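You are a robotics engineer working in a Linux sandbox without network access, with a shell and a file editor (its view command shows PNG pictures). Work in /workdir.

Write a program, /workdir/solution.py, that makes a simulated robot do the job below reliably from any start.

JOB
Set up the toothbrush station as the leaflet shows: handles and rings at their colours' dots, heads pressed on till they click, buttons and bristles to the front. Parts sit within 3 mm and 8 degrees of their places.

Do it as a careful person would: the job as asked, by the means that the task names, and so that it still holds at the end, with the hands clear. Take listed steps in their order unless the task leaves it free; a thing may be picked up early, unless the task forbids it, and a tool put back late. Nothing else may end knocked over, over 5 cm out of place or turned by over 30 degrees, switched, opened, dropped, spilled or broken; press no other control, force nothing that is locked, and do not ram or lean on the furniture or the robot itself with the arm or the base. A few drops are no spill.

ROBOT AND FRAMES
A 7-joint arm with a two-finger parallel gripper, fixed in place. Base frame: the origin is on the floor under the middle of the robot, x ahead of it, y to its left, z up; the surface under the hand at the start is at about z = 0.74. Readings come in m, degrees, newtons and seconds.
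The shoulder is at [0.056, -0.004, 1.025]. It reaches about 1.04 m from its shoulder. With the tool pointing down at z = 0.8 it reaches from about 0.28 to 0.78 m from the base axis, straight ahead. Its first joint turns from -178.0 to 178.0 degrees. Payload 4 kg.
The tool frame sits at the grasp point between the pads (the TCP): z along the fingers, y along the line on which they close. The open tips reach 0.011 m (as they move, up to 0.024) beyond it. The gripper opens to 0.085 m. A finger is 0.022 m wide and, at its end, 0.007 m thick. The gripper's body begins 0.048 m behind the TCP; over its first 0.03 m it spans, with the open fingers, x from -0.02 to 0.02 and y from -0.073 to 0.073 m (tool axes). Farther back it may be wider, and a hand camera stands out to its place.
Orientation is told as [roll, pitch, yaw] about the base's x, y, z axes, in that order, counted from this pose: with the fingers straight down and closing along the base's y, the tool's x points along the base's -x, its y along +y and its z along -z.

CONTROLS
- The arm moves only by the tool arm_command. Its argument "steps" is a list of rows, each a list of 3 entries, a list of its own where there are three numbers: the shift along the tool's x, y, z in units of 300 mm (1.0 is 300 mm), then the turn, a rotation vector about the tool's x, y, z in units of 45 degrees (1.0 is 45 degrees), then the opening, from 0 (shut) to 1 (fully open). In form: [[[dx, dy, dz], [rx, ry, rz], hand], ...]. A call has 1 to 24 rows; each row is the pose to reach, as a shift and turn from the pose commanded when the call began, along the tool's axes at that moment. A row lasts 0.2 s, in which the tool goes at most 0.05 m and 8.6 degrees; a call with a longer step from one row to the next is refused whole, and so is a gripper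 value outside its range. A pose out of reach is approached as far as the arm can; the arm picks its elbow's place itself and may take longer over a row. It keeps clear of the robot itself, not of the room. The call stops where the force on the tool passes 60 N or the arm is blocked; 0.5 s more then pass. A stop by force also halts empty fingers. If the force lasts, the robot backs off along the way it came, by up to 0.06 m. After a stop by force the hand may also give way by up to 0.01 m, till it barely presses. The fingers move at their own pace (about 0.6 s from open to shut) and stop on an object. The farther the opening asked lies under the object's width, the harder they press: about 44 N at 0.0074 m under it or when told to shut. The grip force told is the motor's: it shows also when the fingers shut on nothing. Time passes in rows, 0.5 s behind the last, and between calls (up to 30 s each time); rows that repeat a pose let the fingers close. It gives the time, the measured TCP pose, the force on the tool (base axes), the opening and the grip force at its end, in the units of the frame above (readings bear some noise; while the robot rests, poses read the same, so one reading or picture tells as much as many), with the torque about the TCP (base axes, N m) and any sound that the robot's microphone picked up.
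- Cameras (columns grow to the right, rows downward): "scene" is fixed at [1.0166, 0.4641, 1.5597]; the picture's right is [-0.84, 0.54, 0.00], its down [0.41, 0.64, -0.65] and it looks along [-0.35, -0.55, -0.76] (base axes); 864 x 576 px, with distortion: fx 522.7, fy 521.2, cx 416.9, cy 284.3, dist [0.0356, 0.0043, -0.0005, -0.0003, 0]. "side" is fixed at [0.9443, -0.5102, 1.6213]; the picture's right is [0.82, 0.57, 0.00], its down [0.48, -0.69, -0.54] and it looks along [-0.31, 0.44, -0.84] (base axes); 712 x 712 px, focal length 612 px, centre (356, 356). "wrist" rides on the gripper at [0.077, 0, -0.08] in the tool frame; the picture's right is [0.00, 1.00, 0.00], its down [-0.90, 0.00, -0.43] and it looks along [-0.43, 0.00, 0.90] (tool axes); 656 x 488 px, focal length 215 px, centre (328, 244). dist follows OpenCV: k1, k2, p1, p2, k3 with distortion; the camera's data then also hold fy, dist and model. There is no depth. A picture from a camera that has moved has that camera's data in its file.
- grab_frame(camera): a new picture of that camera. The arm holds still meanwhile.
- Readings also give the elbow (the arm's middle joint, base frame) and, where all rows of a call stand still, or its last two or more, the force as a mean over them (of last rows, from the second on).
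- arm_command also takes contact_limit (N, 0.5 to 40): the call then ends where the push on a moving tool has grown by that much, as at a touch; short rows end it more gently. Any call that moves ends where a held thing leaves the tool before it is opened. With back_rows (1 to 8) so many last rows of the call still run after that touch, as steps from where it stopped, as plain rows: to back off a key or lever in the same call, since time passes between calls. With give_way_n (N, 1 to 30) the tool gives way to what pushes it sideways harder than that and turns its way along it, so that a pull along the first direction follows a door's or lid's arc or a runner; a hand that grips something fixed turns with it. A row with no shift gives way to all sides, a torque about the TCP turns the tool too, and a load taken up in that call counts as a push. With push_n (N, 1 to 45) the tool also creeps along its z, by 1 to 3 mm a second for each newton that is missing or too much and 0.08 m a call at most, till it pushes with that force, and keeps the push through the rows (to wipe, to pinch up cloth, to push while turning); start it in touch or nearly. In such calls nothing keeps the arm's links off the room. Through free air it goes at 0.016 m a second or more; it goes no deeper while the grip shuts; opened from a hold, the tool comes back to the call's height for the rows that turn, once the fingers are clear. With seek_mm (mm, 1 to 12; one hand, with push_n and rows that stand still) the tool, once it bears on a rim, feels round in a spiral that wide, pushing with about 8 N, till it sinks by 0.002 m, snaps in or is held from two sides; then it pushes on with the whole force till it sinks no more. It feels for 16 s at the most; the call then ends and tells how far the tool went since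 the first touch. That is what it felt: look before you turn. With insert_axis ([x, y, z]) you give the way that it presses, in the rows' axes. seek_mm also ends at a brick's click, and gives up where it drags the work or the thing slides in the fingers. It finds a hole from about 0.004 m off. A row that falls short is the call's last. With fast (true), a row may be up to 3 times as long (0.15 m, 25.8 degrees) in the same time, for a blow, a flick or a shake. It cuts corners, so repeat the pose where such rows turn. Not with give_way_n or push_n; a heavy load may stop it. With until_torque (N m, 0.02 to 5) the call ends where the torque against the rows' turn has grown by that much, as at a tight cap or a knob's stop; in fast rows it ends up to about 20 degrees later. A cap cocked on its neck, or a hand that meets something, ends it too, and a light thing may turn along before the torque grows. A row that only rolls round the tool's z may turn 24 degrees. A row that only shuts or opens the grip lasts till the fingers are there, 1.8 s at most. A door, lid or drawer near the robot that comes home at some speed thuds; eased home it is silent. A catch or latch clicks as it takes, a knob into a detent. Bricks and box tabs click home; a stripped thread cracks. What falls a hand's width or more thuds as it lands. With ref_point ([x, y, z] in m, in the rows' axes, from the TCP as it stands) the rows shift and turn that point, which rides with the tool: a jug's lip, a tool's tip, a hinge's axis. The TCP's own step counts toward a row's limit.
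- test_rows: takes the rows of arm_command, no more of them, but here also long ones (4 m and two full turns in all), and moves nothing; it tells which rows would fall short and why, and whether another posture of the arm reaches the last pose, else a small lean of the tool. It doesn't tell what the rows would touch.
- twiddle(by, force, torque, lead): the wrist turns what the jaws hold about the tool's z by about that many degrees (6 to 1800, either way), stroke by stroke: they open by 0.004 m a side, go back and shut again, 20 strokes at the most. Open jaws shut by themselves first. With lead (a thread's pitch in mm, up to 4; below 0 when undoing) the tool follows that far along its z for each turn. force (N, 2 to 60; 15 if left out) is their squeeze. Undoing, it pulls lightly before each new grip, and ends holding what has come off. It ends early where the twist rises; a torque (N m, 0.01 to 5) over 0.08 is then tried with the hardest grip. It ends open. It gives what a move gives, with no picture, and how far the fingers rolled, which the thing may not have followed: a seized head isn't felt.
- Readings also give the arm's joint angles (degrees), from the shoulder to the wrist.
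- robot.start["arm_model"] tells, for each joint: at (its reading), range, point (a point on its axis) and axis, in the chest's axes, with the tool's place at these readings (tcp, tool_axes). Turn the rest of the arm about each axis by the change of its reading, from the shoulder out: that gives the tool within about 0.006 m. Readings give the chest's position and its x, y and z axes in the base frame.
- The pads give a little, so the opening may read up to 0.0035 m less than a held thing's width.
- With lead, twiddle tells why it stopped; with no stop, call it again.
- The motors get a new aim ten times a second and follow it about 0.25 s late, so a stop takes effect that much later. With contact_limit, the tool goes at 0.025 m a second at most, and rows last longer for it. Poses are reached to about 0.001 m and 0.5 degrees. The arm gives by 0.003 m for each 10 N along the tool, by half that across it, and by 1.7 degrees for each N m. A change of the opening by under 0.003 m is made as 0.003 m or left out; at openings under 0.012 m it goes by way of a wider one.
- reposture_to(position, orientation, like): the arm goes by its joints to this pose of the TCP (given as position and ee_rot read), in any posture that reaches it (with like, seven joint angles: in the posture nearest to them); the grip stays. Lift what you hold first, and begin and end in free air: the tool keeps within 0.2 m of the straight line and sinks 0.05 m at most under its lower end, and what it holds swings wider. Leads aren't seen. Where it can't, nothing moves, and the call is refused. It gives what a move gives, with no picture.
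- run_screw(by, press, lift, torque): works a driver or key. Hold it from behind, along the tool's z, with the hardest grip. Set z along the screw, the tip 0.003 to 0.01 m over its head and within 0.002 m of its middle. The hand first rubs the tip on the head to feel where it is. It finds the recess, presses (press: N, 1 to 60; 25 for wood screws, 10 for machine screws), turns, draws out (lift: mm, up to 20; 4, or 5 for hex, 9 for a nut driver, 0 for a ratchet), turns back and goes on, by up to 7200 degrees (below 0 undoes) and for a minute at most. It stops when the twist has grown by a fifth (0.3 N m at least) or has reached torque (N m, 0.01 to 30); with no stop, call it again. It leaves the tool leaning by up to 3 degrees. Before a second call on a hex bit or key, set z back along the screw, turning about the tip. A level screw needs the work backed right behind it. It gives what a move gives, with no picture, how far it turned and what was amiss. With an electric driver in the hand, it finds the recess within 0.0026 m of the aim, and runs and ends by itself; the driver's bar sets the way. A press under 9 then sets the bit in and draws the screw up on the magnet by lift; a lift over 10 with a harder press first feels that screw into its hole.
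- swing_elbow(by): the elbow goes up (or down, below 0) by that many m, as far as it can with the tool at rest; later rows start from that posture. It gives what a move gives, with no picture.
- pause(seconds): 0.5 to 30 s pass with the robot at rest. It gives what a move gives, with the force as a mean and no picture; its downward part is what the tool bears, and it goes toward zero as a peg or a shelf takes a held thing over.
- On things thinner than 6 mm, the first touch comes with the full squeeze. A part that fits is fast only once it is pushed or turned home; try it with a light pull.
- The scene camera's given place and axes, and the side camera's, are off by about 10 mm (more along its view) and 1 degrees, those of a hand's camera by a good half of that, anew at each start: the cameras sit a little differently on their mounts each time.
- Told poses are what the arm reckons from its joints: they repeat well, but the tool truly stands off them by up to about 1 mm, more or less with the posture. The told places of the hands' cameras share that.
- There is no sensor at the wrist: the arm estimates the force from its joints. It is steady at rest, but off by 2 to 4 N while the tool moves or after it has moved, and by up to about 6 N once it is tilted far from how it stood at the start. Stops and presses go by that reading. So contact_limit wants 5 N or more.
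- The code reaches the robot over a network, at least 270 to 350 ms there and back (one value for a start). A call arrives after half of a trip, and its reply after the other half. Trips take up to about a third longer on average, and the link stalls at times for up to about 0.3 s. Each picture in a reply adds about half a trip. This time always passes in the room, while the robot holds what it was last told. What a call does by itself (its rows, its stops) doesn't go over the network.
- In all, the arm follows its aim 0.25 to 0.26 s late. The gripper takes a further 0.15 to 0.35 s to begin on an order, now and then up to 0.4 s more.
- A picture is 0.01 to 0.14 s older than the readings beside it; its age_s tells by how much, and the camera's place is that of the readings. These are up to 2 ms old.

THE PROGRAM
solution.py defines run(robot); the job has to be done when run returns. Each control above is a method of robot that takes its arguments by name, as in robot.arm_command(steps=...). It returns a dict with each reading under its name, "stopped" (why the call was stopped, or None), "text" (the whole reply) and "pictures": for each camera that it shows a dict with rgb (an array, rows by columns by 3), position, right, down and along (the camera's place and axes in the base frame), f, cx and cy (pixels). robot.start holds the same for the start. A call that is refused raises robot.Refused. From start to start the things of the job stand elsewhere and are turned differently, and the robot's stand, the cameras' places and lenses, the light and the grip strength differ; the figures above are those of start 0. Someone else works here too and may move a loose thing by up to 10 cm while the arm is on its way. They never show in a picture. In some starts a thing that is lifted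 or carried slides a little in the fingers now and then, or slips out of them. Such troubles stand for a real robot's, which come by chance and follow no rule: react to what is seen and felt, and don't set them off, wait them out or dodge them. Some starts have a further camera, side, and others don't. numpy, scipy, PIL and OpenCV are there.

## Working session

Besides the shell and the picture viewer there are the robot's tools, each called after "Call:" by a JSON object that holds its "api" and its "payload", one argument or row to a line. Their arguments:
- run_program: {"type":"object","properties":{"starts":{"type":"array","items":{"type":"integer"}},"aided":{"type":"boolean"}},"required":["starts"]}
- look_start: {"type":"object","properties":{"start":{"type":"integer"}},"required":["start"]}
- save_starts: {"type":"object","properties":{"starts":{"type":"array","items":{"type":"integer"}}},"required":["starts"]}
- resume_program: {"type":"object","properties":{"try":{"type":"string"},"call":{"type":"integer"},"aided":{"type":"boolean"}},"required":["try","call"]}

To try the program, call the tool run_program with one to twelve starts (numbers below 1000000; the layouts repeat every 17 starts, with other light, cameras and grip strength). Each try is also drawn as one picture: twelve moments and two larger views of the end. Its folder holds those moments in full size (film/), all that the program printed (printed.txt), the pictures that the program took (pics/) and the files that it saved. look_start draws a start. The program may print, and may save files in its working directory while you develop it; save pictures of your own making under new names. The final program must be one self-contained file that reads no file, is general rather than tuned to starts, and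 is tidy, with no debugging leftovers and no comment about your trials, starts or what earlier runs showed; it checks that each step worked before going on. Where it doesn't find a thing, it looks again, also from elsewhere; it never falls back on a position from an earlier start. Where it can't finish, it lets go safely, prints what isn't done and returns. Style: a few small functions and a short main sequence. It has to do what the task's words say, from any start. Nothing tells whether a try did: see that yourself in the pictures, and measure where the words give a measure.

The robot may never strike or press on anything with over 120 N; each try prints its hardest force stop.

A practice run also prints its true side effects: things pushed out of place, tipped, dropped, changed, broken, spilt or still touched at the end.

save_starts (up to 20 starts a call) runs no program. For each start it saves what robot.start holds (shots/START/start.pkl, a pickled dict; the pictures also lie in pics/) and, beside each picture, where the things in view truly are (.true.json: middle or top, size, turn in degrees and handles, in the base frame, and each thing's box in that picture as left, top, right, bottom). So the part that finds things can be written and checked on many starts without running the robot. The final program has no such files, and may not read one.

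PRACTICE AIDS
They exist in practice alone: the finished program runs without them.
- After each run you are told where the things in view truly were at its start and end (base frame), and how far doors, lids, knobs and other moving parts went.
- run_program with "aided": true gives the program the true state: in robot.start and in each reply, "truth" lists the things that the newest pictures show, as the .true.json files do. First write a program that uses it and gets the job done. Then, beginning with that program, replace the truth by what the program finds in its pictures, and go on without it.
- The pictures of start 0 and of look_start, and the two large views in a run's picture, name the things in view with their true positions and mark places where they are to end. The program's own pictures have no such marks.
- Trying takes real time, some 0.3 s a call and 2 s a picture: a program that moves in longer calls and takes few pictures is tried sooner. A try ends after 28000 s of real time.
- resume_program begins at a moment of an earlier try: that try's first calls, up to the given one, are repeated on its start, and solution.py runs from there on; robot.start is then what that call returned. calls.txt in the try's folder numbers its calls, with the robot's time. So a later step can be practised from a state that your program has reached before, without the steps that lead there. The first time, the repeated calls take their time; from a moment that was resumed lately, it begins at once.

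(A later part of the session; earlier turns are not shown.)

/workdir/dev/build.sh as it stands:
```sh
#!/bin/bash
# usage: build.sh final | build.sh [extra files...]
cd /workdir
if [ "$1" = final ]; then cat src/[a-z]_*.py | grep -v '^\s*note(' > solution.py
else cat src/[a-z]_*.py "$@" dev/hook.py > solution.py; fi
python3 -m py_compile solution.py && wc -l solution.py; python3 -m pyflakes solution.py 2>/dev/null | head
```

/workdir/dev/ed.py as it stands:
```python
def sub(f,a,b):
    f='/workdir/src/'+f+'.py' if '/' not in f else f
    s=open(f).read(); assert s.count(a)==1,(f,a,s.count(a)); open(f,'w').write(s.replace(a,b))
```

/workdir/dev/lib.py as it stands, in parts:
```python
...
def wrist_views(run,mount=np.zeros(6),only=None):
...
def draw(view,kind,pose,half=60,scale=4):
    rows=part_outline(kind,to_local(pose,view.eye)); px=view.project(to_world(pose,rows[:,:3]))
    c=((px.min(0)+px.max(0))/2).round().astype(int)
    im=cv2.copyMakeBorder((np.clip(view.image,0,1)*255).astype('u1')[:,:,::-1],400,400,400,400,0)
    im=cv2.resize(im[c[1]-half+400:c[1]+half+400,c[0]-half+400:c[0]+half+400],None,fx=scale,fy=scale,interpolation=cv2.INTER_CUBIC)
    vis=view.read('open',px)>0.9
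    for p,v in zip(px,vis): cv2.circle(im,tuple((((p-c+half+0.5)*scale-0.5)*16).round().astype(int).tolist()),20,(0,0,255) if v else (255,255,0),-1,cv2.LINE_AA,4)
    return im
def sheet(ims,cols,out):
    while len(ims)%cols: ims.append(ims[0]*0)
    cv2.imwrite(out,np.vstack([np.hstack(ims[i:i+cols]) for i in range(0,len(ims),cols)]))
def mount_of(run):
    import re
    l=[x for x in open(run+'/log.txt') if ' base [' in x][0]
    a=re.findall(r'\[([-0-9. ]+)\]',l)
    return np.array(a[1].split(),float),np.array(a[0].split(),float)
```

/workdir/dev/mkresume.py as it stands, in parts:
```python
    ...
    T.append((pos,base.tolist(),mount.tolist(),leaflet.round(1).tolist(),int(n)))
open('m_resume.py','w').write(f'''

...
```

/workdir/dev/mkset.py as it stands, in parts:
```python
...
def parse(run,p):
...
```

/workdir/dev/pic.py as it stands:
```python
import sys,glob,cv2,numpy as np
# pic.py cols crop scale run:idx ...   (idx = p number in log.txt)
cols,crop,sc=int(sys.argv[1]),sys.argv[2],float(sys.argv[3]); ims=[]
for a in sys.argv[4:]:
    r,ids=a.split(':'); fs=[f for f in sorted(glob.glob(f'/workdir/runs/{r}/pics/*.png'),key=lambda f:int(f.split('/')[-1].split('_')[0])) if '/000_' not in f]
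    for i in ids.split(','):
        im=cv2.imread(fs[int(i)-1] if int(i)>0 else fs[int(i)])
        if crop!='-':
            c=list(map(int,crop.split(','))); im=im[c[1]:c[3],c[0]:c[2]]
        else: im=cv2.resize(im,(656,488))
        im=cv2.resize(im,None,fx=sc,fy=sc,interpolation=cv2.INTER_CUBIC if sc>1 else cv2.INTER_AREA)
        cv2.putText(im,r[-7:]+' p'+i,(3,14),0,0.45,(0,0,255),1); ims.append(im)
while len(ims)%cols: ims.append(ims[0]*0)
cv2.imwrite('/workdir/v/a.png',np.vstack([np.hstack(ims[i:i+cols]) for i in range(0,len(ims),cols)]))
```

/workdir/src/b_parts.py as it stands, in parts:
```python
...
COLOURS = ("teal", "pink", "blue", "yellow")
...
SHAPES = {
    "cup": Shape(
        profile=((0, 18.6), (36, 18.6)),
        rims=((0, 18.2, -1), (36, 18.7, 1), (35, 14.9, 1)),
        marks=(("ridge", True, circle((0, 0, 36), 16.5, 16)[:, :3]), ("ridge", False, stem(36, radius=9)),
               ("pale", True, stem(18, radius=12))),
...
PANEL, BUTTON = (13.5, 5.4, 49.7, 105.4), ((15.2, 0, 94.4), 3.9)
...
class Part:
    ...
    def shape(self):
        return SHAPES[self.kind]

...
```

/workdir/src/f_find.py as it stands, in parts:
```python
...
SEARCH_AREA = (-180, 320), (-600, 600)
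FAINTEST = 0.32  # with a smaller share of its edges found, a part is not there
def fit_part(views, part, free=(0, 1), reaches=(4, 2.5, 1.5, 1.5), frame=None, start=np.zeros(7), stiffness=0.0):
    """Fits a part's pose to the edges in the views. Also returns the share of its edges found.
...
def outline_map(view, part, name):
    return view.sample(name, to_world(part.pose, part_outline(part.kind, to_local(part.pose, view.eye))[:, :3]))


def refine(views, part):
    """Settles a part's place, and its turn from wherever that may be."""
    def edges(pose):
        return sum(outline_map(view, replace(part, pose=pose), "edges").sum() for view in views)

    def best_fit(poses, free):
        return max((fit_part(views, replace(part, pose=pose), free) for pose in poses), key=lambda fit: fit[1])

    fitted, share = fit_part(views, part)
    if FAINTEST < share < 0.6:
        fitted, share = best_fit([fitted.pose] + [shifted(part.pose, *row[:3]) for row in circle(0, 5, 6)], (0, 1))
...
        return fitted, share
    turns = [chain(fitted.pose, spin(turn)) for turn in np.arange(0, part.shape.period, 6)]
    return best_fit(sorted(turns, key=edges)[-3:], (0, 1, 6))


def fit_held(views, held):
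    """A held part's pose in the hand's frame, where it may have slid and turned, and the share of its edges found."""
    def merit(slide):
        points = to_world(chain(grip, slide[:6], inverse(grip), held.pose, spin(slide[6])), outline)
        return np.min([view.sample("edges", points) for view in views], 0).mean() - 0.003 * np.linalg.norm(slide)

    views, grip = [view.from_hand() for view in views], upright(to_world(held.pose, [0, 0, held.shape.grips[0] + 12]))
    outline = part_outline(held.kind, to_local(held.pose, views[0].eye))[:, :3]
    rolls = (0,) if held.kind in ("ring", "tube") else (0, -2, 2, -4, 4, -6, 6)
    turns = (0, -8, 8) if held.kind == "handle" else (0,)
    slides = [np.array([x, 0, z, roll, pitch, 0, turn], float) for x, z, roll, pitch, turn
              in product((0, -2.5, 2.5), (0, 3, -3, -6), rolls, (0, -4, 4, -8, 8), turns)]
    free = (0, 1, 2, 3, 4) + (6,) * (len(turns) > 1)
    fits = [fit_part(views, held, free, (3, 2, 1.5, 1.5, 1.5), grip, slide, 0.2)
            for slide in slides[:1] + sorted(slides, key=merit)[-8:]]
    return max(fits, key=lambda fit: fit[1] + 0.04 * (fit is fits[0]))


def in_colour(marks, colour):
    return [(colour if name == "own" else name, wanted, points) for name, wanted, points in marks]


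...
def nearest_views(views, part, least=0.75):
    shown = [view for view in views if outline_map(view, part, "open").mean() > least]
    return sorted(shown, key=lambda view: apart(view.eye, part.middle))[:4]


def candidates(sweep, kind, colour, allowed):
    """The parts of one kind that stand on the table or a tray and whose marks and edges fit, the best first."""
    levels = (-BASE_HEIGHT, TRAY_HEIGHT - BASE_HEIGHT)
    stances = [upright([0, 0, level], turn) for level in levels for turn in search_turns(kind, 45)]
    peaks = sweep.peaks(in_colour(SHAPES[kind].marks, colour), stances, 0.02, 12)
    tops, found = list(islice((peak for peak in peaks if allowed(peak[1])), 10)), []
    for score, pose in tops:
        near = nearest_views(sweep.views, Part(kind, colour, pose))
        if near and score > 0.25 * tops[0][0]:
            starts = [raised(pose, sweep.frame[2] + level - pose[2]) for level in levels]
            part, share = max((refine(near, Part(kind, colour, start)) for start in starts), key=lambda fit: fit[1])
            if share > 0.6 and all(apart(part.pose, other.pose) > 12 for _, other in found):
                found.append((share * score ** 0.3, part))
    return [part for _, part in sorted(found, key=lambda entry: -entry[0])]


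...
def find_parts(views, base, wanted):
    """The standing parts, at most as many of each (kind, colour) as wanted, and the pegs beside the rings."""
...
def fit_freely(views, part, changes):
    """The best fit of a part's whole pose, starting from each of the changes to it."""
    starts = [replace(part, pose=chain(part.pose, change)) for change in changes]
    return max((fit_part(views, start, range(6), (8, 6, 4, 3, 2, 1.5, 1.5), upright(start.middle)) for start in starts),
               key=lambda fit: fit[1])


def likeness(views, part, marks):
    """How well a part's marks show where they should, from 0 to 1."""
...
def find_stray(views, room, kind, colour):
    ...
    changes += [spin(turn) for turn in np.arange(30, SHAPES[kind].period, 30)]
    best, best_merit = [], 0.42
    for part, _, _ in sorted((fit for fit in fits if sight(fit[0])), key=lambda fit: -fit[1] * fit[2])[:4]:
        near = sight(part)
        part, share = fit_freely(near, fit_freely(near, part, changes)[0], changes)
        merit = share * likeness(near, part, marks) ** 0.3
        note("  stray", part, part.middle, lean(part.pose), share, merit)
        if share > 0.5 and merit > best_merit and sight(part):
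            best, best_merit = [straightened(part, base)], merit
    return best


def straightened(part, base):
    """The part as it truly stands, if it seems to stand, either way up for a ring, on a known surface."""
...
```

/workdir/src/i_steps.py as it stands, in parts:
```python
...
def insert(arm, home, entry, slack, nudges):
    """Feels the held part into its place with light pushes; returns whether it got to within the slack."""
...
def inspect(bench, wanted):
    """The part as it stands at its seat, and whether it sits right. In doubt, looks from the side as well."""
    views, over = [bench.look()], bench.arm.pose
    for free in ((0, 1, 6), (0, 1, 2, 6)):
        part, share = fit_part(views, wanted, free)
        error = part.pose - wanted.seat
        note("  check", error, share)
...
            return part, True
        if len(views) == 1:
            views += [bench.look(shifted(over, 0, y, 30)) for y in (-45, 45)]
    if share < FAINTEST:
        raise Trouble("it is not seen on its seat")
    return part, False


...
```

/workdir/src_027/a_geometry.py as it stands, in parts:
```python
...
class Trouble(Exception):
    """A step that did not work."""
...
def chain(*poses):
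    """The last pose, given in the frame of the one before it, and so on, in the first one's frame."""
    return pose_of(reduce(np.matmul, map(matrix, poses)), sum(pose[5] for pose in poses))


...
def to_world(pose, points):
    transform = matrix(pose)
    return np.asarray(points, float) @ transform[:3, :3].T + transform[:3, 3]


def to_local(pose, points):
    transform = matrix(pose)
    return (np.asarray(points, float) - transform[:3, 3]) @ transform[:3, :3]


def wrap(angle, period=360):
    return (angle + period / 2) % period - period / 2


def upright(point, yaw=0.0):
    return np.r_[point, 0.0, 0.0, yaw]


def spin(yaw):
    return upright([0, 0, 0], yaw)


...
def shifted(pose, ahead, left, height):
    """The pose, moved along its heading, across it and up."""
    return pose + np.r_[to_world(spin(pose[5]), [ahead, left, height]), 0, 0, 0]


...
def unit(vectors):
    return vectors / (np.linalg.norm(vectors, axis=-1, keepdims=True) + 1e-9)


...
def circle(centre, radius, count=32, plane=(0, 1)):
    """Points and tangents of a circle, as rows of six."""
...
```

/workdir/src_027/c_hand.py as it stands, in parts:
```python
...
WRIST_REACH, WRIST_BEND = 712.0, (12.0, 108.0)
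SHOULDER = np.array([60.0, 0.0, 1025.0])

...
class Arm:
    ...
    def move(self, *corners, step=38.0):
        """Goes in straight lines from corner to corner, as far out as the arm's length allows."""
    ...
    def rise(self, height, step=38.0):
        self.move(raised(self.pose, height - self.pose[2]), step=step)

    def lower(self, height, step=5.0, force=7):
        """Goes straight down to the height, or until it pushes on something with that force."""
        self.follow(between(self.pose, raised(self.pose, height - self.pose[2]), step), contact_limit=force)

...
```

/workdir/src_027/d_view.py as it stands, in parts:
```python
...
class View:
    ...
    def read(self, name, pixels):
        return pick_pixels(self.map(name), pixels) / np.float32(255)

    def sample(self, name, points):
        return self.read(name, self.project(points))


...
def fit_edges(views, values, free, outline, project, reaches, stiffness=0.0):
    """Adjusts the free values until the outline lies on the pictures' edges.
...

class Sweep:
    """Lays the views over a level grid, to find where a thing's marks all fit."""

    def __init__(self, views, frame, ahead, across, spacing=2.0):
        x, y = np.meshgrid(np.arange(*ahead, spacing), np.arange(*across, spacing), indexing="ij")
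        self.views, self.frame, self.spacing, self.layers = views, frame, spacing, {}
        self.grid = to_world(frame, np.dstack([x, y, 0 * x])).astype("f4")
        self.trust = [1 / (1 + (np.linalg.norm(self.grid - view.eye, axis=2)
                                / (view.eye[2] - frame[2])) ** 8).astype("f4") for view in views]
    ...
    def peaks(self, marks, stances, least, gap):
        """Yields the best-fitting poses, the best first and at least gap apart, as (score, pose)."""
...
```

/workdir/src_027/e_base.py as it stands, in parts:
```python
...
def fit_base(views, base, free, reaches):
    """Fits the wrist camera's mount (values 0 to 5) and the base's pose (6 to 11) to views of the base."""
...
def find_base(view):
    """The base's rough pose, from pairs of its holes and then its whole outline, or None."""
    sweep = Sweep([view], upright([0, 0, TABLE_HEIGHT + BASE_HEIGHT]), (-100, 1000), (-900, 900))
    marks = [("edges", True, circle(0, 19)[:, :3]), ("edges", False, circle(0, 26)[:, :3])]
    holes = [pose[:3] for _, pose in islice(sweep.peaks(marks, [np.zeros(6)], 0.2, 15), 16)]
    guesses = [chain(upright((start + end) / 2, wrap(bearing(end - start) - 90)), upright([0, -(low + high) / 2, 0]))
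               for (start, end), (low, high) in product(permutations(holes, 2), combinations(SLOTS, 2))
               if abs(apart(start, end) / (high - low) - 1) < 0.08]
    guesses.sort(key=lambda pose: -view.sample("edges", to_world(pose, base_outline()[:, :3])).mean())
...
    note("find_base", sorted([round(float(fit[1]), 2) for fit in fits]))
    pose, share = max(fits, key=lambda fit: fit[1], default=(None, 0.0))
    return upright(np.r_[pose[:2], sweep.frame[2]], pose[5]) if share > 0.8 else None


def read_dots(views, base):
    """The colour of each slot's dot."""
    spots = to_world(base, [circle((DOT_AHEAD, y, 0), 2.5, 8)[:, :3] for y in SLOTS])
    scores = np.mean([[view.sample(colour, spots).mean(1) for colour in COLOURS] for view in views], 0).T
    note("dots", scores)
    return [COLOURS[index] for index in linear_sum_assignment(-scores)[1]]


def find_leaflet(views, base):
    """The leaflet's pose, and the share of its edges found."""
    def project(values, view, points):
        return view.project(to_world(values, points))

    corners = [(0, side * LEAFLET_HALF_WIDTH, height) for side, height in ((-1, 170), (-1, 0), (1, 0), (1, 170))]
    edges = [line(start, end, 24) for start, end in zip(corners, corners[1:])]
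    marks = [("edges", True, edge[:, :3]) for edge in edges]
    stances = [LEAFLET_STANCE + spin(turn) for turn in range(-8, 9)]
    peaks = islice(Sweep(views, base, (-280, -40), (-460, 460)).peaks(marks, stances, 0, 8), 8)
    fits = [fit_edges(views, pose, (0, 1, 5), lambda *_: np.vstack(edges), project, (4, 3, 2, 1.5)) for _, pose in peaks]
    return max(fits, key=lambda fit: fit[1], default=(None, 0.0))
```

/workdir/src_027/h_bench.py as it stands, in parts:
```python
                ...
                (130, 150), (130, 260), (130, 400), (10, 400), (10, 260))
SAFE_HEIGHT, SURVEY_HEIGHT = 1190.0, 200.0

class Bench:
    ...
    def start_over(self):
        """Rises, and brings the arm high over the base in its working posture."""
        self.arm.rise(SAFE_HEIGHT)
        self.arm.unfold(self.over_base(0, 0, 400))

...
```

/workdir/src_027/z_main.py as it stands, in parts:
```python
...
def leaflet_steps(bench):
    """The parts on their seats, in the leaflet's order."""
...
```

View /workdir/v/a.png

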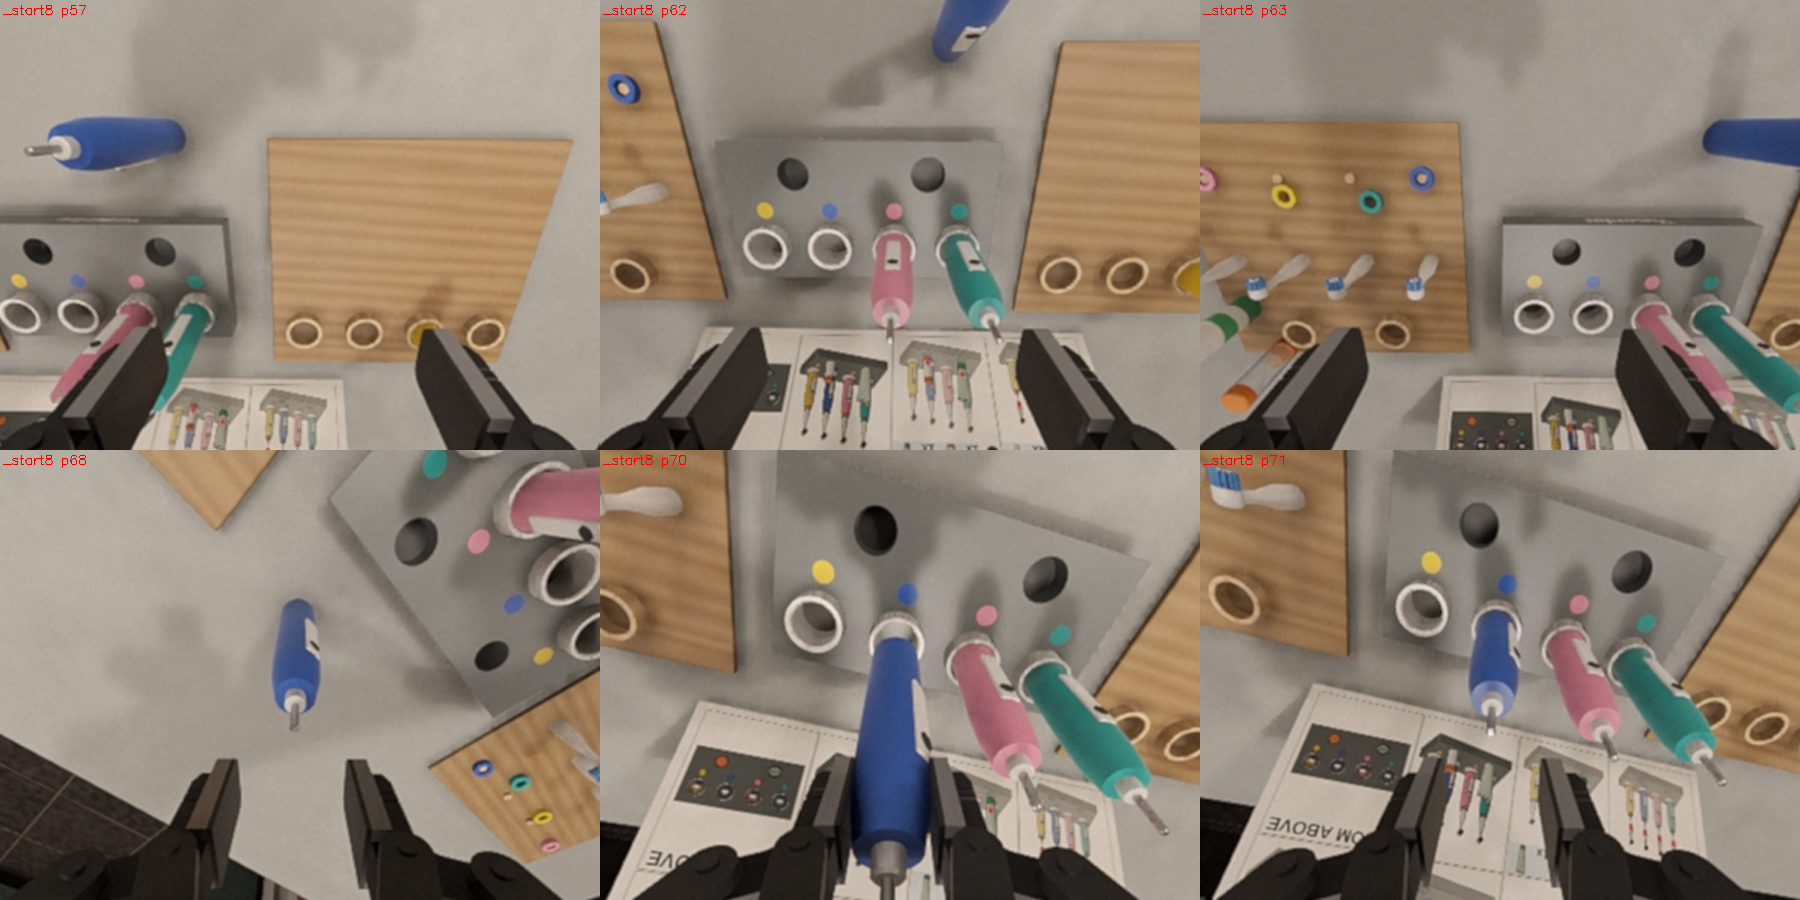

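```bash
cd /workdir; python3 - <<'E'
import sys; sys.path.insert(0,'dev')
from ed import sub
s=open('src/f_find.py').read()
a=s.index('def refine('); b=s.index('def fit_held')
s=s[:a]+'''def frontness(view, part):
    """How well the view bears out a part's turn: by the pale panel on a handle, else by the edges."""
    if part.kind != "handle":
        return outline_map(view, part, "edges").sum()
    ahead, half, low, high = PANEL
    points = to_world(part.pose, list(product([ahead], np.linspace(-half, half, 5), np.linspace(low, high, 8))))
    facing = max(unit(to_local(part.pose, view.eye)[:2])[0] - 0.3, 0)
    return facing * view.sample("open", points) @ (view.sample("pale", points) - view.sample(part.colour, points))


def refine(views, part, free=(0, 1)):
    """Settles a part's place, and its turn from wherever that may be."""
    def best_fit(starts, free):
        return max((fit_part(views, start, free) for start in starts), key=lambda fit: fit[1])

    fitted, share = fit_part(views, part, free)
    if FAINTEST < share < 0.6:
        starts = [replace(part, pose=shifted(part.pose, *row[:3])) for row in circle(0, 5, 6)]
        fitted, share = best_fit([fitted] + starts, free)
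    if not part.shape.period or share < FAINTEST:
        return fitted, share
    starts = [replace(part, pose=chain(fitted.pose, spin(turn))) for turn in np.arange(0, part.shape.period, 6)]
    starts.sort(key=lambda start: sum(frontness(view, start) for view in views))
    return best_fit(starts[-3:], free + (6,))


'''+s[b:]
open('src/f_find.py','w').write(s)
sub('i_steps','''    for free in ((0, 1, 6), (0, 1, 2, 6)):
        part, share = fit_part(views, wanted, free)
        error = part.pose - wanted.seat
        note("  check", error, share)
        if share > FAINTEST and np.linalg.norm(error[:3]) < 2.8 and abs(error[5]) < (8 if wanted.kind == "head" else 5):
''','''    for free in ((0, 1), (0, 1, 2)):
        part, share = refine(views, wanted, free)
        shift = np.linalg.norm(part.pose[:3] - wanted.seat[:3])
        turn = abs(wrap(part.pose[5] - wanted.seat[5], wanted.shape.period or 360))
        note("  check", np.r_[(part.pose - wanted.seat)[:5], turn], share)
        if share > FAINTEST and shift < 2.8 and turn < (8 if wanted.kind == "head" else 5):
''')
sub('c_hand','''    def lower(self''','''    def withdraw(self):
        """Goes up clear of everything, with the hand coming upright. Near its joints' limits it may fall short."""
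        with suppress(Trouble):
            self.move(upright(np.r_[self.pose[:2], SAFE_HEIGHT], self.pose[5]))
        if self.pose[2] < SAFE_HEIGHT - 70:
            raise Trouble("the hand does not get clear")

    def lower(self''')
sub('c_hand','SHOULDER = np.array([60.0, 0.0, 1025.0])','SHOULDER, SAFE_HEIGHT = np.array([60.0, 0.0, 1025.0]), 1190.0')
sub('h_bench','SAFE_HEIGHT, SURVEY_HEIGHT = 1190.0, 200.0','SURVEY_HEIGHT = 200.0')
for f in ('h_bench','z_main'):
    s=open(f'src/{f}.py').read().replace('arm.rise(SAFE_HEIGHT)','arm.withdraw()'); open(f'src/{f}.py','w').write(s)
for f in ('m_resume','m_drops','mkresume'):
    s=open(f'dev/{f}.py').read().replace('arm.rise(SAFE_HEIGHT)','arm.withdraw()'); open(f'dev/{f}.py','w').write(s)
E
cat > dev/t_check.py <<'E'
exec(open('/workdir/dev/lib.py').read())
import re
def note(*a): pass
for d in sorted(d for r in sys.argv[2:] for d in glob.glob(f'/workdir/runs/{r}_*'))[int(sys.argv[1])::2]:
    try: mount,base=mount_of(d)
    except Exception: continue
    cur=None; items=[]; n=0
    class B: pass
    b=B(); b.base=base; b.colours=COLOURS; steps=leaflet_steps(b)
    for l in open(d+'/log.txt'):
        m=re.match(r'c(\d+) p(\d+) +(\w+) ?(.*)',l)
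        if m and m[3]=='check' and n<18:
            items.append((int(m[2]),steps[n],np.array(re.search(r'\[(.*)\]',m[4])[1].split(),float),float(m[4].split()[-1]))); n+=1
    out=[]
    V=wrist_views(d,mount,only=[i[0]-1 for i in items])
    for p,w,err,sh in items:
        part,share=refine([V[p-1]],w); e=part.pose-w.seat; e[5]=wrap(e[5],w.shape.period or 360)
        if np.abs(e-err)[:2].max()>0.7 or abs(e[5]-err[5])>2.5 or abs(e[5])>4.5 or np.hypot(*e[:2])>2.4: out.append(f'p{p} {w} {err[[0,1,5]]} {sh} -> {e[[0,1,5]].round(1)} {share:.2f}')
    print(d[-12:],*out,sep='\n   ',flush=True)
E
(python3 dev/t_check.py 0 013 021 027 > dev/o1.txt 2>&1 & python3 dev/t_check.py 1 013 021 027 > dev/o2.txt 2>&1; wait); cat dev/o1.txt dev/o2.txt | grep -B1 '^ ' | grep -v '^--'
```

```text
013_start102
   p80 yellow ring [ 0.6 -0.3  0. ] 0.55 -> [2.2 0.3 0. ] 0.70
021_start214
   p60 pink ring [0.1 0.2 0. ] 0.66 -> [-1.2  0.4  0. ] 0.66
027_start357
   p72 pink ring [ 0.3 -0.5  0. ] 0.76 -> [-1.1 -0.3  0. ] 0.63
013_start107
   p52 yellow handle [-1.3  0.2  5.8] 0.75 -> [-1.2  0.1  5.7] 0.76
   p54 teal ring [-1.6  0.3  6.7] 0.78 -> [1.1 0.8 0. ] 0.43
   p58 pink ring [ 0.2 -0.6  0.7] 0.77 -> [0.2 0.2 0. ] 0.47
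   p64 blue ring [ 0.5 -0.2  0. ] 0.42 -> [-0.4 -1.3  0. ] 0.50
   p68 yellow ring [-1.   1.3  0. ] 0.51 -> [-0.  -0.7  0. ] 0.44
   p76 head [0.8 0.3 0. ] 0.49 -> [-0.1 -2.   0. ] 0.13
   p80 head [-0.7  0.2 -0.6] 0.71 -> [-2.9  3.1 -8.6] 0.28
   p84 head [-1.3  0.1  1.7] 0.79 -> [-1.1  1.5  0. ] 0.26
   p88 timer [-1.3 -0.3 -0.6] 0.72 -> [-0.1  0.1  0. ] 0.68
013_start111
   p60 pink ring [-1.2  0.3  0. ] 0.61 -> [-0.1  0.6  0. ] 0.60
   p76 head [-1.2  0.6 -2. ] 0.78 -> [-1.1  0.6  2.4] 0.80
021_start215
   p60 pink ring [0.5 0.8 0. ] 0.55 -> [2.  0.4 0. ] 0.59
027_start337
   p56 teal ring [-1.9  1.   0. ] 0.52 -> [0.8 0.6 0. ] 0.60
027_start368
   p60 pink ring [ 0.1 -0.6  0. ] 0.58 -> [-2.6  4.2  0. ] 0.54
```

```bash
cd /workdir; python3 - <<'E'
import sys; sys.path.insert(0,'dev')
from ed import sub
s=open('src/f_find.py').read()
a=s.index('def refine('); b=s.index('def fit_held')
s=s[:a]+'''def fit_standing(views, part, free=(0, 1)):
    """Fits a standing part's place, and then its turn from wherever that may be."""
    fitted, share = fit_part(views, part, free)
    if not part.shape.period or share < FAINTEST:
        return fitted, share
    starts = [replace(part, pose=chain(fitted.pose, spin(turn))) for turn in np.arange(0, part.shape.period, 6)]
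    starts.sort(key=lambda start: sum(frontness(view, start) for view in views))
    return best_fit(fit_part(views, start, free + (6,)) for start in starts[-3:])


def refine(views, part):
    """The fit of a standing part; where that is doubtful, the best of those from round about."""
    fits = [fit_standing(views, part)]
    if FAINTEST < fits[0][1] < 0.6:
        fits += [fit_standing(views, replace(part, pose=shifted(part.pose, *row[:3]))) for row in circle(0, 5, 6)]
    return best_fit(fits)


'''+s[b:]
open('src/f_find.py','w').write(s)
sub('i_steps','refine(views, wanted, free)','fit_standing(views, wanted, free)')
sub('d_view','''class Sweep:''','''def best_fit(fits):
    """Of pairs of something fitted and the share of its edges found, the best."""
    return max(fits, key=lambda fit: fit[1], default=(None, 0.0))


class Sweep:''')
sub('f_find','max((refine(near, Part(kind, colour, start)) for start in starts), key=lambda fit: fit[1])','best_fit(refine(near, Part(kind, colour, start)) for start in starts)')
sub('f_find','''    return max((fit_part(views, start, range(6), (8, 6, 4, 3, 2, 1.5, 1.5), upright(start.middle)) for start in starts),
               key=lambda fit: fit[1])''','''    reaches = 8, 6, 4, 3, 2, 1.5, 1.5
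    return best_fit(fit_part(views, start, range(6), reaches, upright(start.middle)) for start in starts)''')
sub('e_base','''    fits = [fit_base([view], pose, range(6, 12), (4, 3, 2, 1.5, 1.5)) for pose in guesses[:24]]
    note("find_base", sorted([round(float(fit[1]), 2) for fit in fits]))
    pose, share = max(fits, key=lambda fit: fit[1], default=(None, 0.0))
''','''    pose, share = best_fit(fit_base([view], pose, range(6, 12), (4, 3, 2, 1.5, 1.5)) for pose in guesses[:24])
    note("find_base", share)
''')
sub('e_base','''    fits = [fit_edges(views, pose, (0, 1, 5), lambda *_: np.vstack(edges), project, (4, 3, 2, 1.5)) for _, pose in peaks]
    return max(fits, key=lambda fit: fit[1], default=(None, 0.0))''','''    outline = np.vstack(edges)
    return best_fit(fit_edges(views, pose, (0, 1, 5), lambda *_: outline, project, (4, 3, 2, 1.5)) for _, pose in peaks)''')
sub('e_base','''    note("dots", scores)\n''','')
sub('f_find','''            best, best_merit = [straightened(part, base)], merit
''','''            part = straightened(part, base)
            best, best_merit = [fit_standing(near, part)[0] if part.stands else part], merit
''')
E
sed -i 's/refine(\[V/fit_standing([V/' dev/t_check.py
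(python3 dev/t_check.py 0 013 021 027 > dev/o1.txt 2>&1 & python3 dev/t_check.py 1 013 021 027 > dev/o2.txt 2>&1; wait); cat dev/o1.txt dev/o2.txt | grep -B1 '^ ' | grep -v '^--'
cat > dev/t_29.py <<'E'
exec(open('/workdir/dev/lib.py').read())
def note(*a): pass
mount,base=mount_of('/workdir/runs/017_start8'); d='/workdir/runs/029_start8'
V=wrist_views(d,mount,only=range(45,71))
for a in (45,56):
    print([(str(p),p.pose.round(1)) for p in find_parts(V[a:a+11],base,Counter({('handle','blue'):1}))])
class B: pass
b=B(); b.base=base; b.colours=COLOURS; w=leaflet_steps(b)[6]
p,s=fit_standing([V[70]],w); print(p.pose,s)
E
python3 dev/t_29.py
```

```text
021_start214
   p60 pink ring [0.1 0.2 0. ] 0.66 -> [-1.2  0.4  0. ] 0.66
027_start357
   p72 pink ring [ 0.3 -0.5  0. ] 0.76 -> [-1.1 -0.3  0. ] 0.63
013_start107
   p52 yellow handle [-1.3  0.2  5.8] 0.75 -> [-1.2  0.1  5.7] 0.76
   p54 teal ring [-1.6  0.3  6.7] 0.78 -> [1.1 0.8 0. ] 0.43
   p58 pink ring [ 0.2 -0.6  0.7] 0.77 -> [0.1 0.2 0. ] 0.47
   p64 blue ring [ 0.5 -0.2  0. ] 0.42 -> [-0.4 -1.3  0. ] 0.50
   p68 yellow ring [-1.   1.3  0. ] 0.51 -> [-0.  -0.7  0. ] 0.43
   p76 head [0.8 0.3 0. ] 0.49 -> [-0.1 -2.   0. ] 0.13
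   p80 head [-0.7  0.2 -0.6] 0.71 -> [-1.9  1.2 -3.4] 0.35
   p84 head [-1.3  0.1  1.7] 0.79 -> [-1.1  1.5  0. ] 0.26
   p88 timer [-1.3 -0.3 -0.6] 0.72 -> [-0.1  0.1  0. ] 0.68
013_start111
   p60 pink ring [-1.2  0.3  0. ] 0.61 -> [-0.1  0.6  0. ] 0.60
   p76 head [-1.2  0.6 -2. ] 0.78 -> [-1.1  0.6  2.4] 0.80
027_start337
   p56 teal ring [-1.9  1.   0. ] 0.52 -> [0.8 0.6 0. ] 0.60
027_start368
   p60 pink ring [ 0.1 -0.6  0. ] 0.58 -> [0.2 0.2 0. ] 0.52
[]
[('blue handle', array([ 750.5, -101.3,  739.6,    0. ,    0. ,  180.2]))]
[593.95277589  -1.8025062  749.6          0.           0.         306.30081612] 0.827027027027027
```

```bash
cd /workdir; cat >> dev/t_29.py <<'E'
views=V[45:56]; sweep=Sweep(views,base,*SEARCH_AREA); true=Part('handle','blue',upright([750.5,-101.3,739.6],180))
marks=in_colour(SHAPES['handle'].marks,'blue')
for s,p in islice(sweep.peaks(marks,[upright([0,0,l]) for l in (-28,-20)],0.02,12),5): print(round(float(s),2),p.round())
print([round(float(outline_map(v,true,'open').mean()),2) for v in views]); near=nearest_views(views,true)
print(refine(near,true), [likeness(near,true,[m]) for m in marks])
for s,p in islice(sweep.peaks(marks,[upright([0,0,l]) for l in (-28,-20)],0.02,12),2): print(refine(nearest_views(views,Part('handle','blue',p)),Part('handle','blue',p)))
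E
python3 dev/t_29.py | tail -9; python3 dev/pic.py 4 - 0.7 029_start8:46,47,48,50,51,52,53,56
```

```text
[]
[('blue handle', array([ 750.5, -101.3,  739.6,    0. ,    0. ,  180.2]))]
[593.95277589  -1.8025062  749.6          0.           0.         306.30081612] 0.827027027027027
0.81 [ 755. -102.  740.    0.    0.    0.]
0.04 [759. -28. 740.   0.   0.   0.]
[1.0, 1.0, 0.43, 0.28, 1.0, 1.0, 0.87, 0.27, 0.0, 0.0, 0.15]
(Part(kind='handle', colour='blue', pose=array([ 750.31216033, -101.1582469 ,  739.6       ,    0.        ,    0.        ,  524.07301421]), seat=None), np.float64(0.7647849462365591)) [np.float32(0.9996877), np.float32(0.929979), np.float32(0.8395753)]
(Part(kind='handle', colour='blue', pose=array([ 754.69467132, -104.67225861,  739.59997559,    0.        ,    0.        ,    0.        ]), seat=None), np.float64(0.21601016518424396))
(Part(kind='handle', colour='blue', pose=array([760.22380712, -27.8970763 , 739.59997559,   0.        ,   0.        ,   0.        ]), seat=None), np.float64(0.061366806136680614))
```

View /workdir/v/a.png

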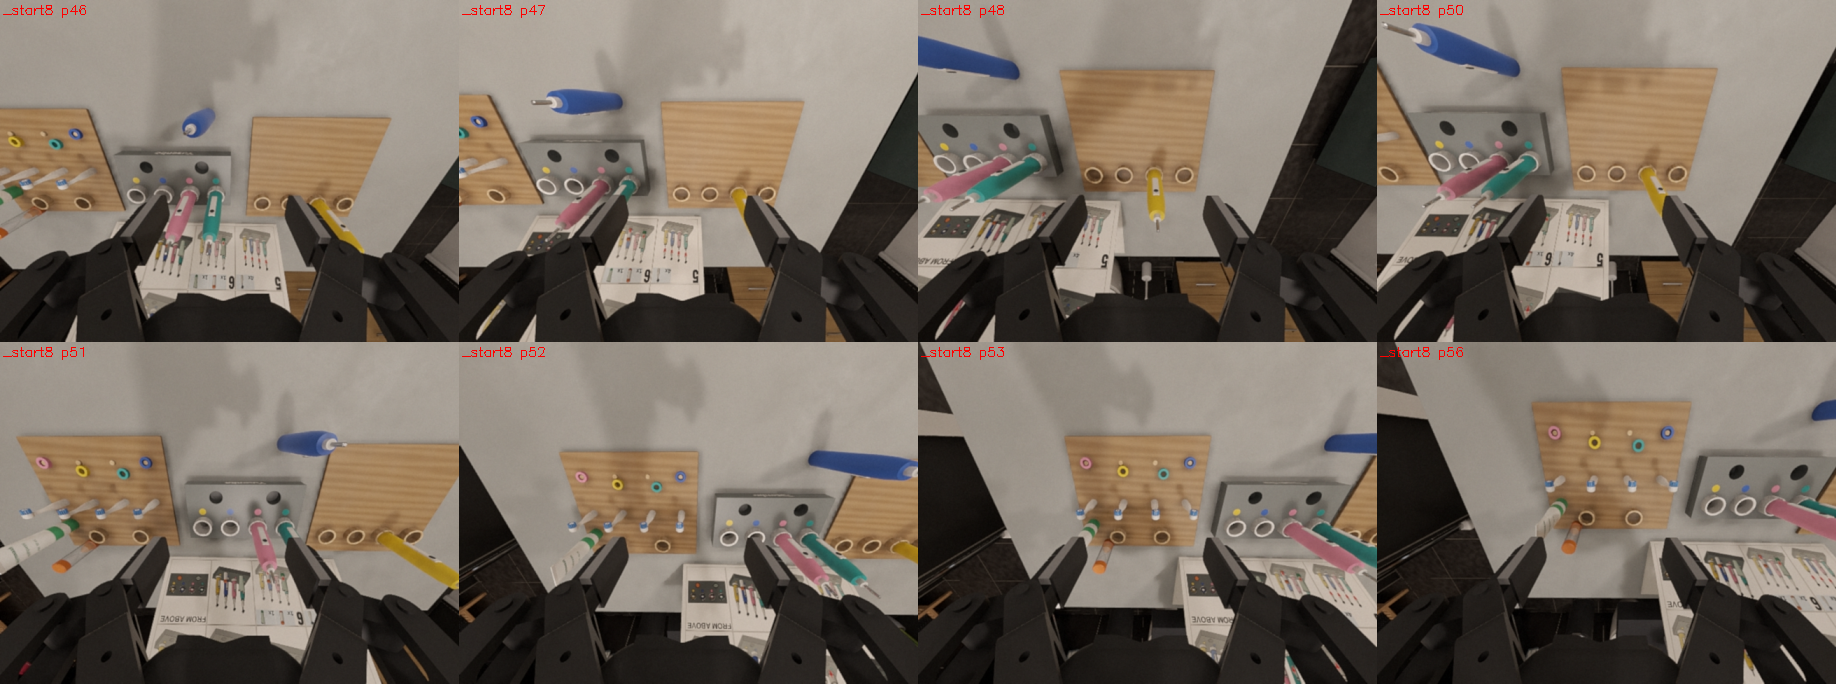

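```bash
cd /workdir; python3 - <<'E'
import sys; sys.path.insert(0,'dev')
from ed import sub
sub('f_find','    if FAINTEST < fits[0][1] < 0.6:','    if 0.15 < fits[0][1] < 0.6:')
E
python3 dev/t_29.py | head -2
cat > dev/t_survey.py <<'E'
exec(open('/workdir/dev/lib.py').read())
import re,time
def note(*a): pass
for d in sorted(d for r in sys.argv[2:] for d in glob.glob(f'/workdir/runs/{r}_*'))[int(sys.argv[1])::2]:
    try: mount,base=mount_of(d)
    except Exception: continue
    txt=open(d+'/log.txt').read().split('\n'); i=[k for k,l in enumerate(txt) if ' survey' in l][0]; p=int(re.match(r'c\d+ p(\d+)',txt[i])[1]); old=[]
    for l in txt[i+1:]:
        m=re.match(r'   (\w+) ?(\w*) \[(.*)\]',l)
        if not m: break
        k,c=(m[2],m[1]) if m[2] else (m[1],'')
        old.append(Part(k,c,np.array(m[3].split(),float)))
    class B: pass
    b=B(); b.base=base; b.colours=COLOURS; steps=leaflet_steps(b)
    V=wrist_views(d,mount,only=range(p-11,p))[p-11:p]; t=time.time()
    new=find_parts(V,base,Counter(s.name for s in steps)); out=[]
    for A,Bs,tag in ((old,new,'lost'),(new,old,'new')):
        for a in A:
            if not any(a.name==x.name and np.abs(a.pose-x.pose)[:3].max()<1.5 and abs(wrap(a.pose[5]-x.pose[5],a.shape.period or 1))<4 for x in Bs): out.append(f'{tag} {a} {a.pose[[0,1,2,5]].round()}')
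    print(d[-12:],len(old),len(new),round(time.time()-t),'s',*out,flush=True)
E
(python3 dev/t_survey.py 0 013 021 027 > dev/o1.txt 2>&1 & python3 dev/t_survey.py 1 013 021 027 > dev/o2.txt 2>&1; wait); cat dev/o1.txt dev/o2.txt | sed 's/  */ /g'
```

```text
[('blue handle', array([ 750.3, -101.2,  739.6,    0. ,    0. ,  164.1]))]
[('blue handle', array([ 750.5, -101.3,  739.6,    0. ,    0. ,  180.2]))]
Still running in the background as job /tmp/bash_jobs.1000/a5c2be2c1e43 (pid 28097).
```

```bash
cd /workdir; cat dev/o1.txt dev/o2.txt | sed 's/  */ /g'
```

```text
013_start100 19 19 55 s
013_start102 20 21 66 s new peg [704. 216. 747. 0.]
013_start104 19 19 41 s
013_start106 19 19 67 s lost peg [644. 315. 748. -0.] new peg [654. 316. 748. 0.]
013_start108 19 18 60 s lost peg [698. 169. 748. -0.]
013_start110 21 22 71 s new peg [692. 292. 747. 0.]
021_start212 21 20 37 s lost peg [712. 151. 747. -0.]
021_start214 19 19 63 s
021_start216 20 20 55 s lost yellow handle [ 222. -571. 748. 315.] new yellow handle [ 222. -571. 748. 199.]
021_start218 21 20 68 s lost peg [705. 266. 740. 0.]
021_start220 20 20 38 s
027_start306 20 20 48 s
027_start328 19 19 53 s
027_start333 19 19 71 s lost peg [716. 246. 747. 0.] new peg [702. 166. 747. 0.]
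027_start357 20 21 46 s lost peg [704. 217. 748. 0.] new peg [700. 155. 748. 0.] new peg [717. 358. 740. 0.]
013_start101 20 20 58 s
013_start103 18 18 77 s
013_start105 19 19 72 s
013_start107 20 20 49 s lost peg [645. 162. 748. 0.] new peg [648. 110. 748. 0.]
013_start109 21 21 54 s
013_start111 21 21 56 s
021_start213 21 22 68 s new peg [623. 321. 748. 0.]
021_start215 19 19 41 s
021_start219 20 20 44 s
027_start217 20 20 61 s
027_start313 20 21 66 s new peg [704. 145. 748. 0.]
027_start329 18 18 49 s
027_start337 20 20 36 s
027_start368 20 19 59 s lost peg [653. 91. 747. -0.]
```

```bash
cd /workdir; cat > dev/t_216.py <<'E'
exec(open('/workdir/dev/lib.py').read())
def note(*a): pass
d='/workdir/runs/021_start216'; mount,base=mount_of(d); V=wrist_views(d,mount,only=range(9,20))[9:20]
true=Part('handle','yellow',upright([222,-571,748],315)); near=nearest_views(V,true)
for v in near: print(v.eye.round(),[round(float(frontness(v,replace(true,pose=upright([222,-571,748],t)))),1) for t in range(0,360,15)])
sheet([draw(v,'handle',true.pose,half=90,scale=2.5) for v in near],4,'/workdir/v/a.png')
E
python3 dev/t_216.py
```

```text
[ 257. -708. 1051.] [0.0, 0.0, 0.0, 0.0, 0.0, 0.0, 0.0, 0.0, 0.0, 0.0, 0.0, 0.0, 0.0, 0.0, 0.0, -6.9, -15.2, -22.7, -25.7, -13.0, -1.8, 1.2, 1.4, -1.8]
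[ 356. -618. 1051.] [-25.5, -21.0, -13.0, -4.4, 0.0, 0.0, 0.0, 0.0, 0.0, 0.0, 0.0, 0.0, 0.0, 0.0, 0.0, 0.0, 0.0, 0.0, -1.0, -3.4, -0.5, 0.0, -2.5, -14.6]
[ 311. -695. 1051.] [-8.9, -1.4, 0.0, 0.0, 0.0, 0.0, 0.0, 0.0, 0.0, 0.0, 0.0, 0.0, 0.0, 0.0, 0.0, 0.0, -1.8, -8.6, -16.2, -11.2, -1.9, -0.3, -3.6, -9.9]
[ 417. -654. 1051.] [-24.6, -19.0, -9.1, -1.8, 0.0, 0.0, 0.0, 0.0, 0.0, 0.0, 0.0, 0.0, 0.0, 0.0, 0.0, 0.0, 0.0, 0.0, -2.8, -4.4, -0.9, 0.6, -4.4, -16.7]
```

View /workdir/v/a.png

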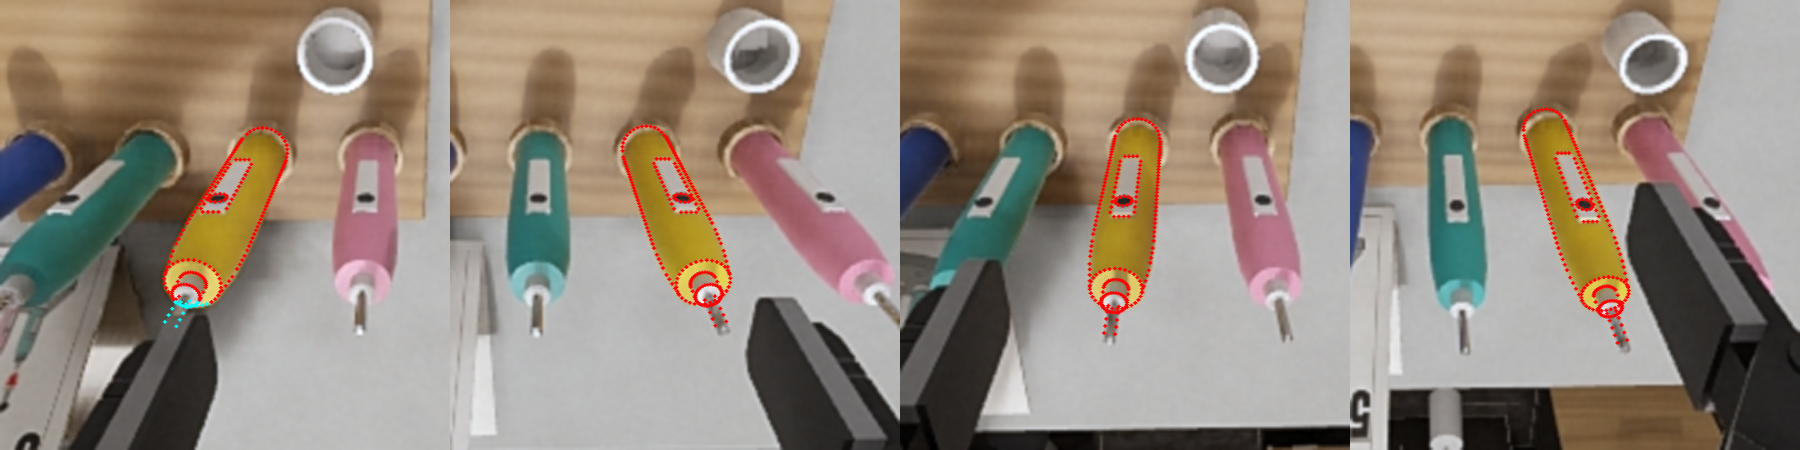

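```bash
cd /workdir; python3 - <<'E'
import sys; sys.path.insert(0,'dev')
from ed import sub
sub('f_find','''    ahead, half, low, high = PANEL
    points = to_world(part.pose, list(product([ahead], np.linspace(-half, half, 5), np.linspace(low, high, 8))))
''','''    points = to_world(part.pose, list(product(PANEL[:1], (-2.5, 0, 2.5), range(57, 86, 4))))
''')
E
cat > dev/t_front.py <<'E'
exec(open('/workdir/dev/lib.py').read())
import re,time
def note(*a): pass
res=[]
for d in sorted(d for r in sys.argv[2:] for d in glob.glob(f'/workdir/runs/{r}_*'))[int(sys.argv[1])::2]:
    try: mount,base=mount_of(d)
    except Exception: continue
    txt=open(d+'/log.txt').read().split('\n'); i=[k for k,l in enumerate(txt) if ' survey' in l][0]; p=int(re.match(r'c\d+ p(\d+)',txt[i])[1]); old=[]
    for l in txt[i+1:]:
        m=re.match(r'   (\w+) ?(\w*) \[(.*)\]',l)
        if not m: break
        if m[2]=='handle': old.append(Part(m[2],m[1],np.array(m[3].split(),float)))
    V=wrist_views(d,mount,only=range(p-11,p))[p-11:p]
    for h in old:
        near=nearest_views(V,h); T=np.arange(-180,180,6)
        f=np.array([sum(frontness(v,replace(h,pose=chain(h.pose,spin(t)))) for v in near) for t in T])
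        fit=fit_standing(near,h)[0]
        res.append((round(float(f[abs(T)<20].max()),1),round(float(f[abs(T)>=30].max()),1),int(T[f.argmax()]),round(wrap(fit.pose[5]-h.pose[5])),d[-3:],h.colour))
res.sort(key=lambda r:r[0]-r[1]); print(len(res),res[:6]); print('median',res[len(res)//2],'max dev',max(abs(r[2]) for r in res),max(abs(r[3]) for r in res))
E
(python3 dev/t_front.py 0 012 013 021 027 > dev/o1.txt 2>&1 & python3 dev/t_front.py 1 012 013 021 027 > dev/o2.txt 2>&1; wait); cat dev/o1.txt dev/o2.txt; python3 dev/t_29.py | head -3
(python3 dev/t_check.py 0 013 021 027 > dev/o1.txt 2>&1 & python3 dev/t_check.py 1 013 021 027 > dev/o2.txt 2>&1; wait); cat dev/o1.txt dev/o2.txt | grep 'handle'
```

```text
72 [(41.7, 3.9, 0, 0, '219', 'yellow'), (38.8, 0.7, 0, 0, '219', 'pink'), (42.7, 2.9, 0, 0, 't15', 'yellow'), (40.5, 0.0, 0, 0, 't13', 'pink'), (41.1, 0.0, 0, 0, '105', 'pink'), (41.5, 0.0, 6, 0, 'rt8', 'pink')]
median (51.7, 0.0, 6, 0, 't10', 'pink') max dev 6 1
72 [(38.5, 0.0, 6, 0, 't11', 'pink'), (43.1, 2.8, 0, 0, '100', 'yellow'), (41.4, 0.0, 0, 0, '218', 'pink'), (48.1, 6.2, -6, 0, '212', 'blue'), (41.9, 0.0, 6, 0, '328', 'pink'), (42.2, 0.0, 6, 0, '333', 'pink')]
median (54.4, 2.6, -6, 0, '100', 'teal') max dev 6 1
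[('blue handle', array([ 750.3, -101.2,  739.6,    0. ,    0. ,  164.1]))]
[('blue handle', array([ 750.5, -101.3,  739.6,    0. ,    0. ,  180.2]))]
[593.93158471  -1.80182502 749.6          0.           0.         316.43531642] 0.8260869565217391
   p52 yellow handle [-1.3  0.2  5.8] 0.75 -> [-1.2  0.1  5.7] 0.75
```

```bash
cd /workdir; dev/build.sh final; awk 'length>120{print FILENAME": "FNR": "length}' solution.py; cat > dev/lint.py <<'E'
import ast,collections,re
src=open('/workdir/solution.py').read(); tree=ast.parse(src)
loads=collections.Counter(n.id for n in ast.walk(tree) if isinstance(n,ast.Name) and isinstance(n.ctx,ast.Load))
attrs=collections.Counter(n.attr for n in ast.walk(tree) if isinstance(n,ast.Attribute) and isinstance(n.ctx,ast.Load))
for n in tree.body:
    names=[]
    if isinstance(n,(ast.FunctionDef,ast.ClassDef)): names=[n.name]
    if isinstance(n,ast.Assign): names=[x.id for t in n.targets for x in ast.walk(t) if isinstance(x,ast.Name)]
    if isinstance(n,(ast.Import,ast.ImportFrom)): names=[a.asname or a.name for a in n.names]
    for x in names:
        if not loads[x] and x!='run': print('unused',x)
    if isinstance(n,ast.ClassDef):
        for m in n.body:
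            x=m.name if isinstance(m,ast.FunctionDef) else m.target.id if isinstance(m,ast.AnnAssign) else None
            if x and not x.startswith('__') and not attrs[x]: print('unused member',n.name,x)
for n in ast.walk(tree):
    if isinstance(n,ast.Attribute) and isinstance(n.ctx,ast.Store) and not attrs[n.attr]: print('unused attr',n.attr)
    if isinstance(n,ast.FunctionDef):
        L={x.id for x in ast.walk(n) if isinstance(x,ast.Name) and isinstance(x.ctx,ast.Load)}
        S={x.id for x in ast.walk(n) if isinstance(x,ast.Name) and isinstance(x.ctx,ast.Store)}|{a.arg for a in n.args.args}
        u=S-L-{'_','self'}
        if u: print('unused local',n.name,u)
        if n.end_lineno-n.lineno>24: print('long',n.name,n.end_lineno-n.lineno+1)
import builtins
defined={x.id for x in ast.walk(tree) if isinstance(x,ast.Name) and isinstance(x.ctx,ast.Store)}|{a.arg for a in ast.walk(tree) if isinstance(a,ast.arg)}|{n.name for n in ast.walk(tree) if isinstance(n,(ast.FunctionDef,ast.ClassDef,ast.ExceptHandler))}|{a.asname or a.name for n in ast.walk(tree) if isinstance(n,(ast.Import,ast.ImportFrom)) for a in n.names}
print('undefined',[x for x in loads if x not in defined and not hasattr(builtins,x)])
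print(len([n for n in ast.walk(tree) if isinstance(n,ast.FunctionDef)]),'functions')
E
python3 dev/lint.py; grep -n 'note\|open(' solution.py
```

```text
1494 solution.py
solution.py: 896: 125
long fit_edges 30
unused local base_outline {'values', 'view'}
long find_stray 29
undefined []
157 functions
```

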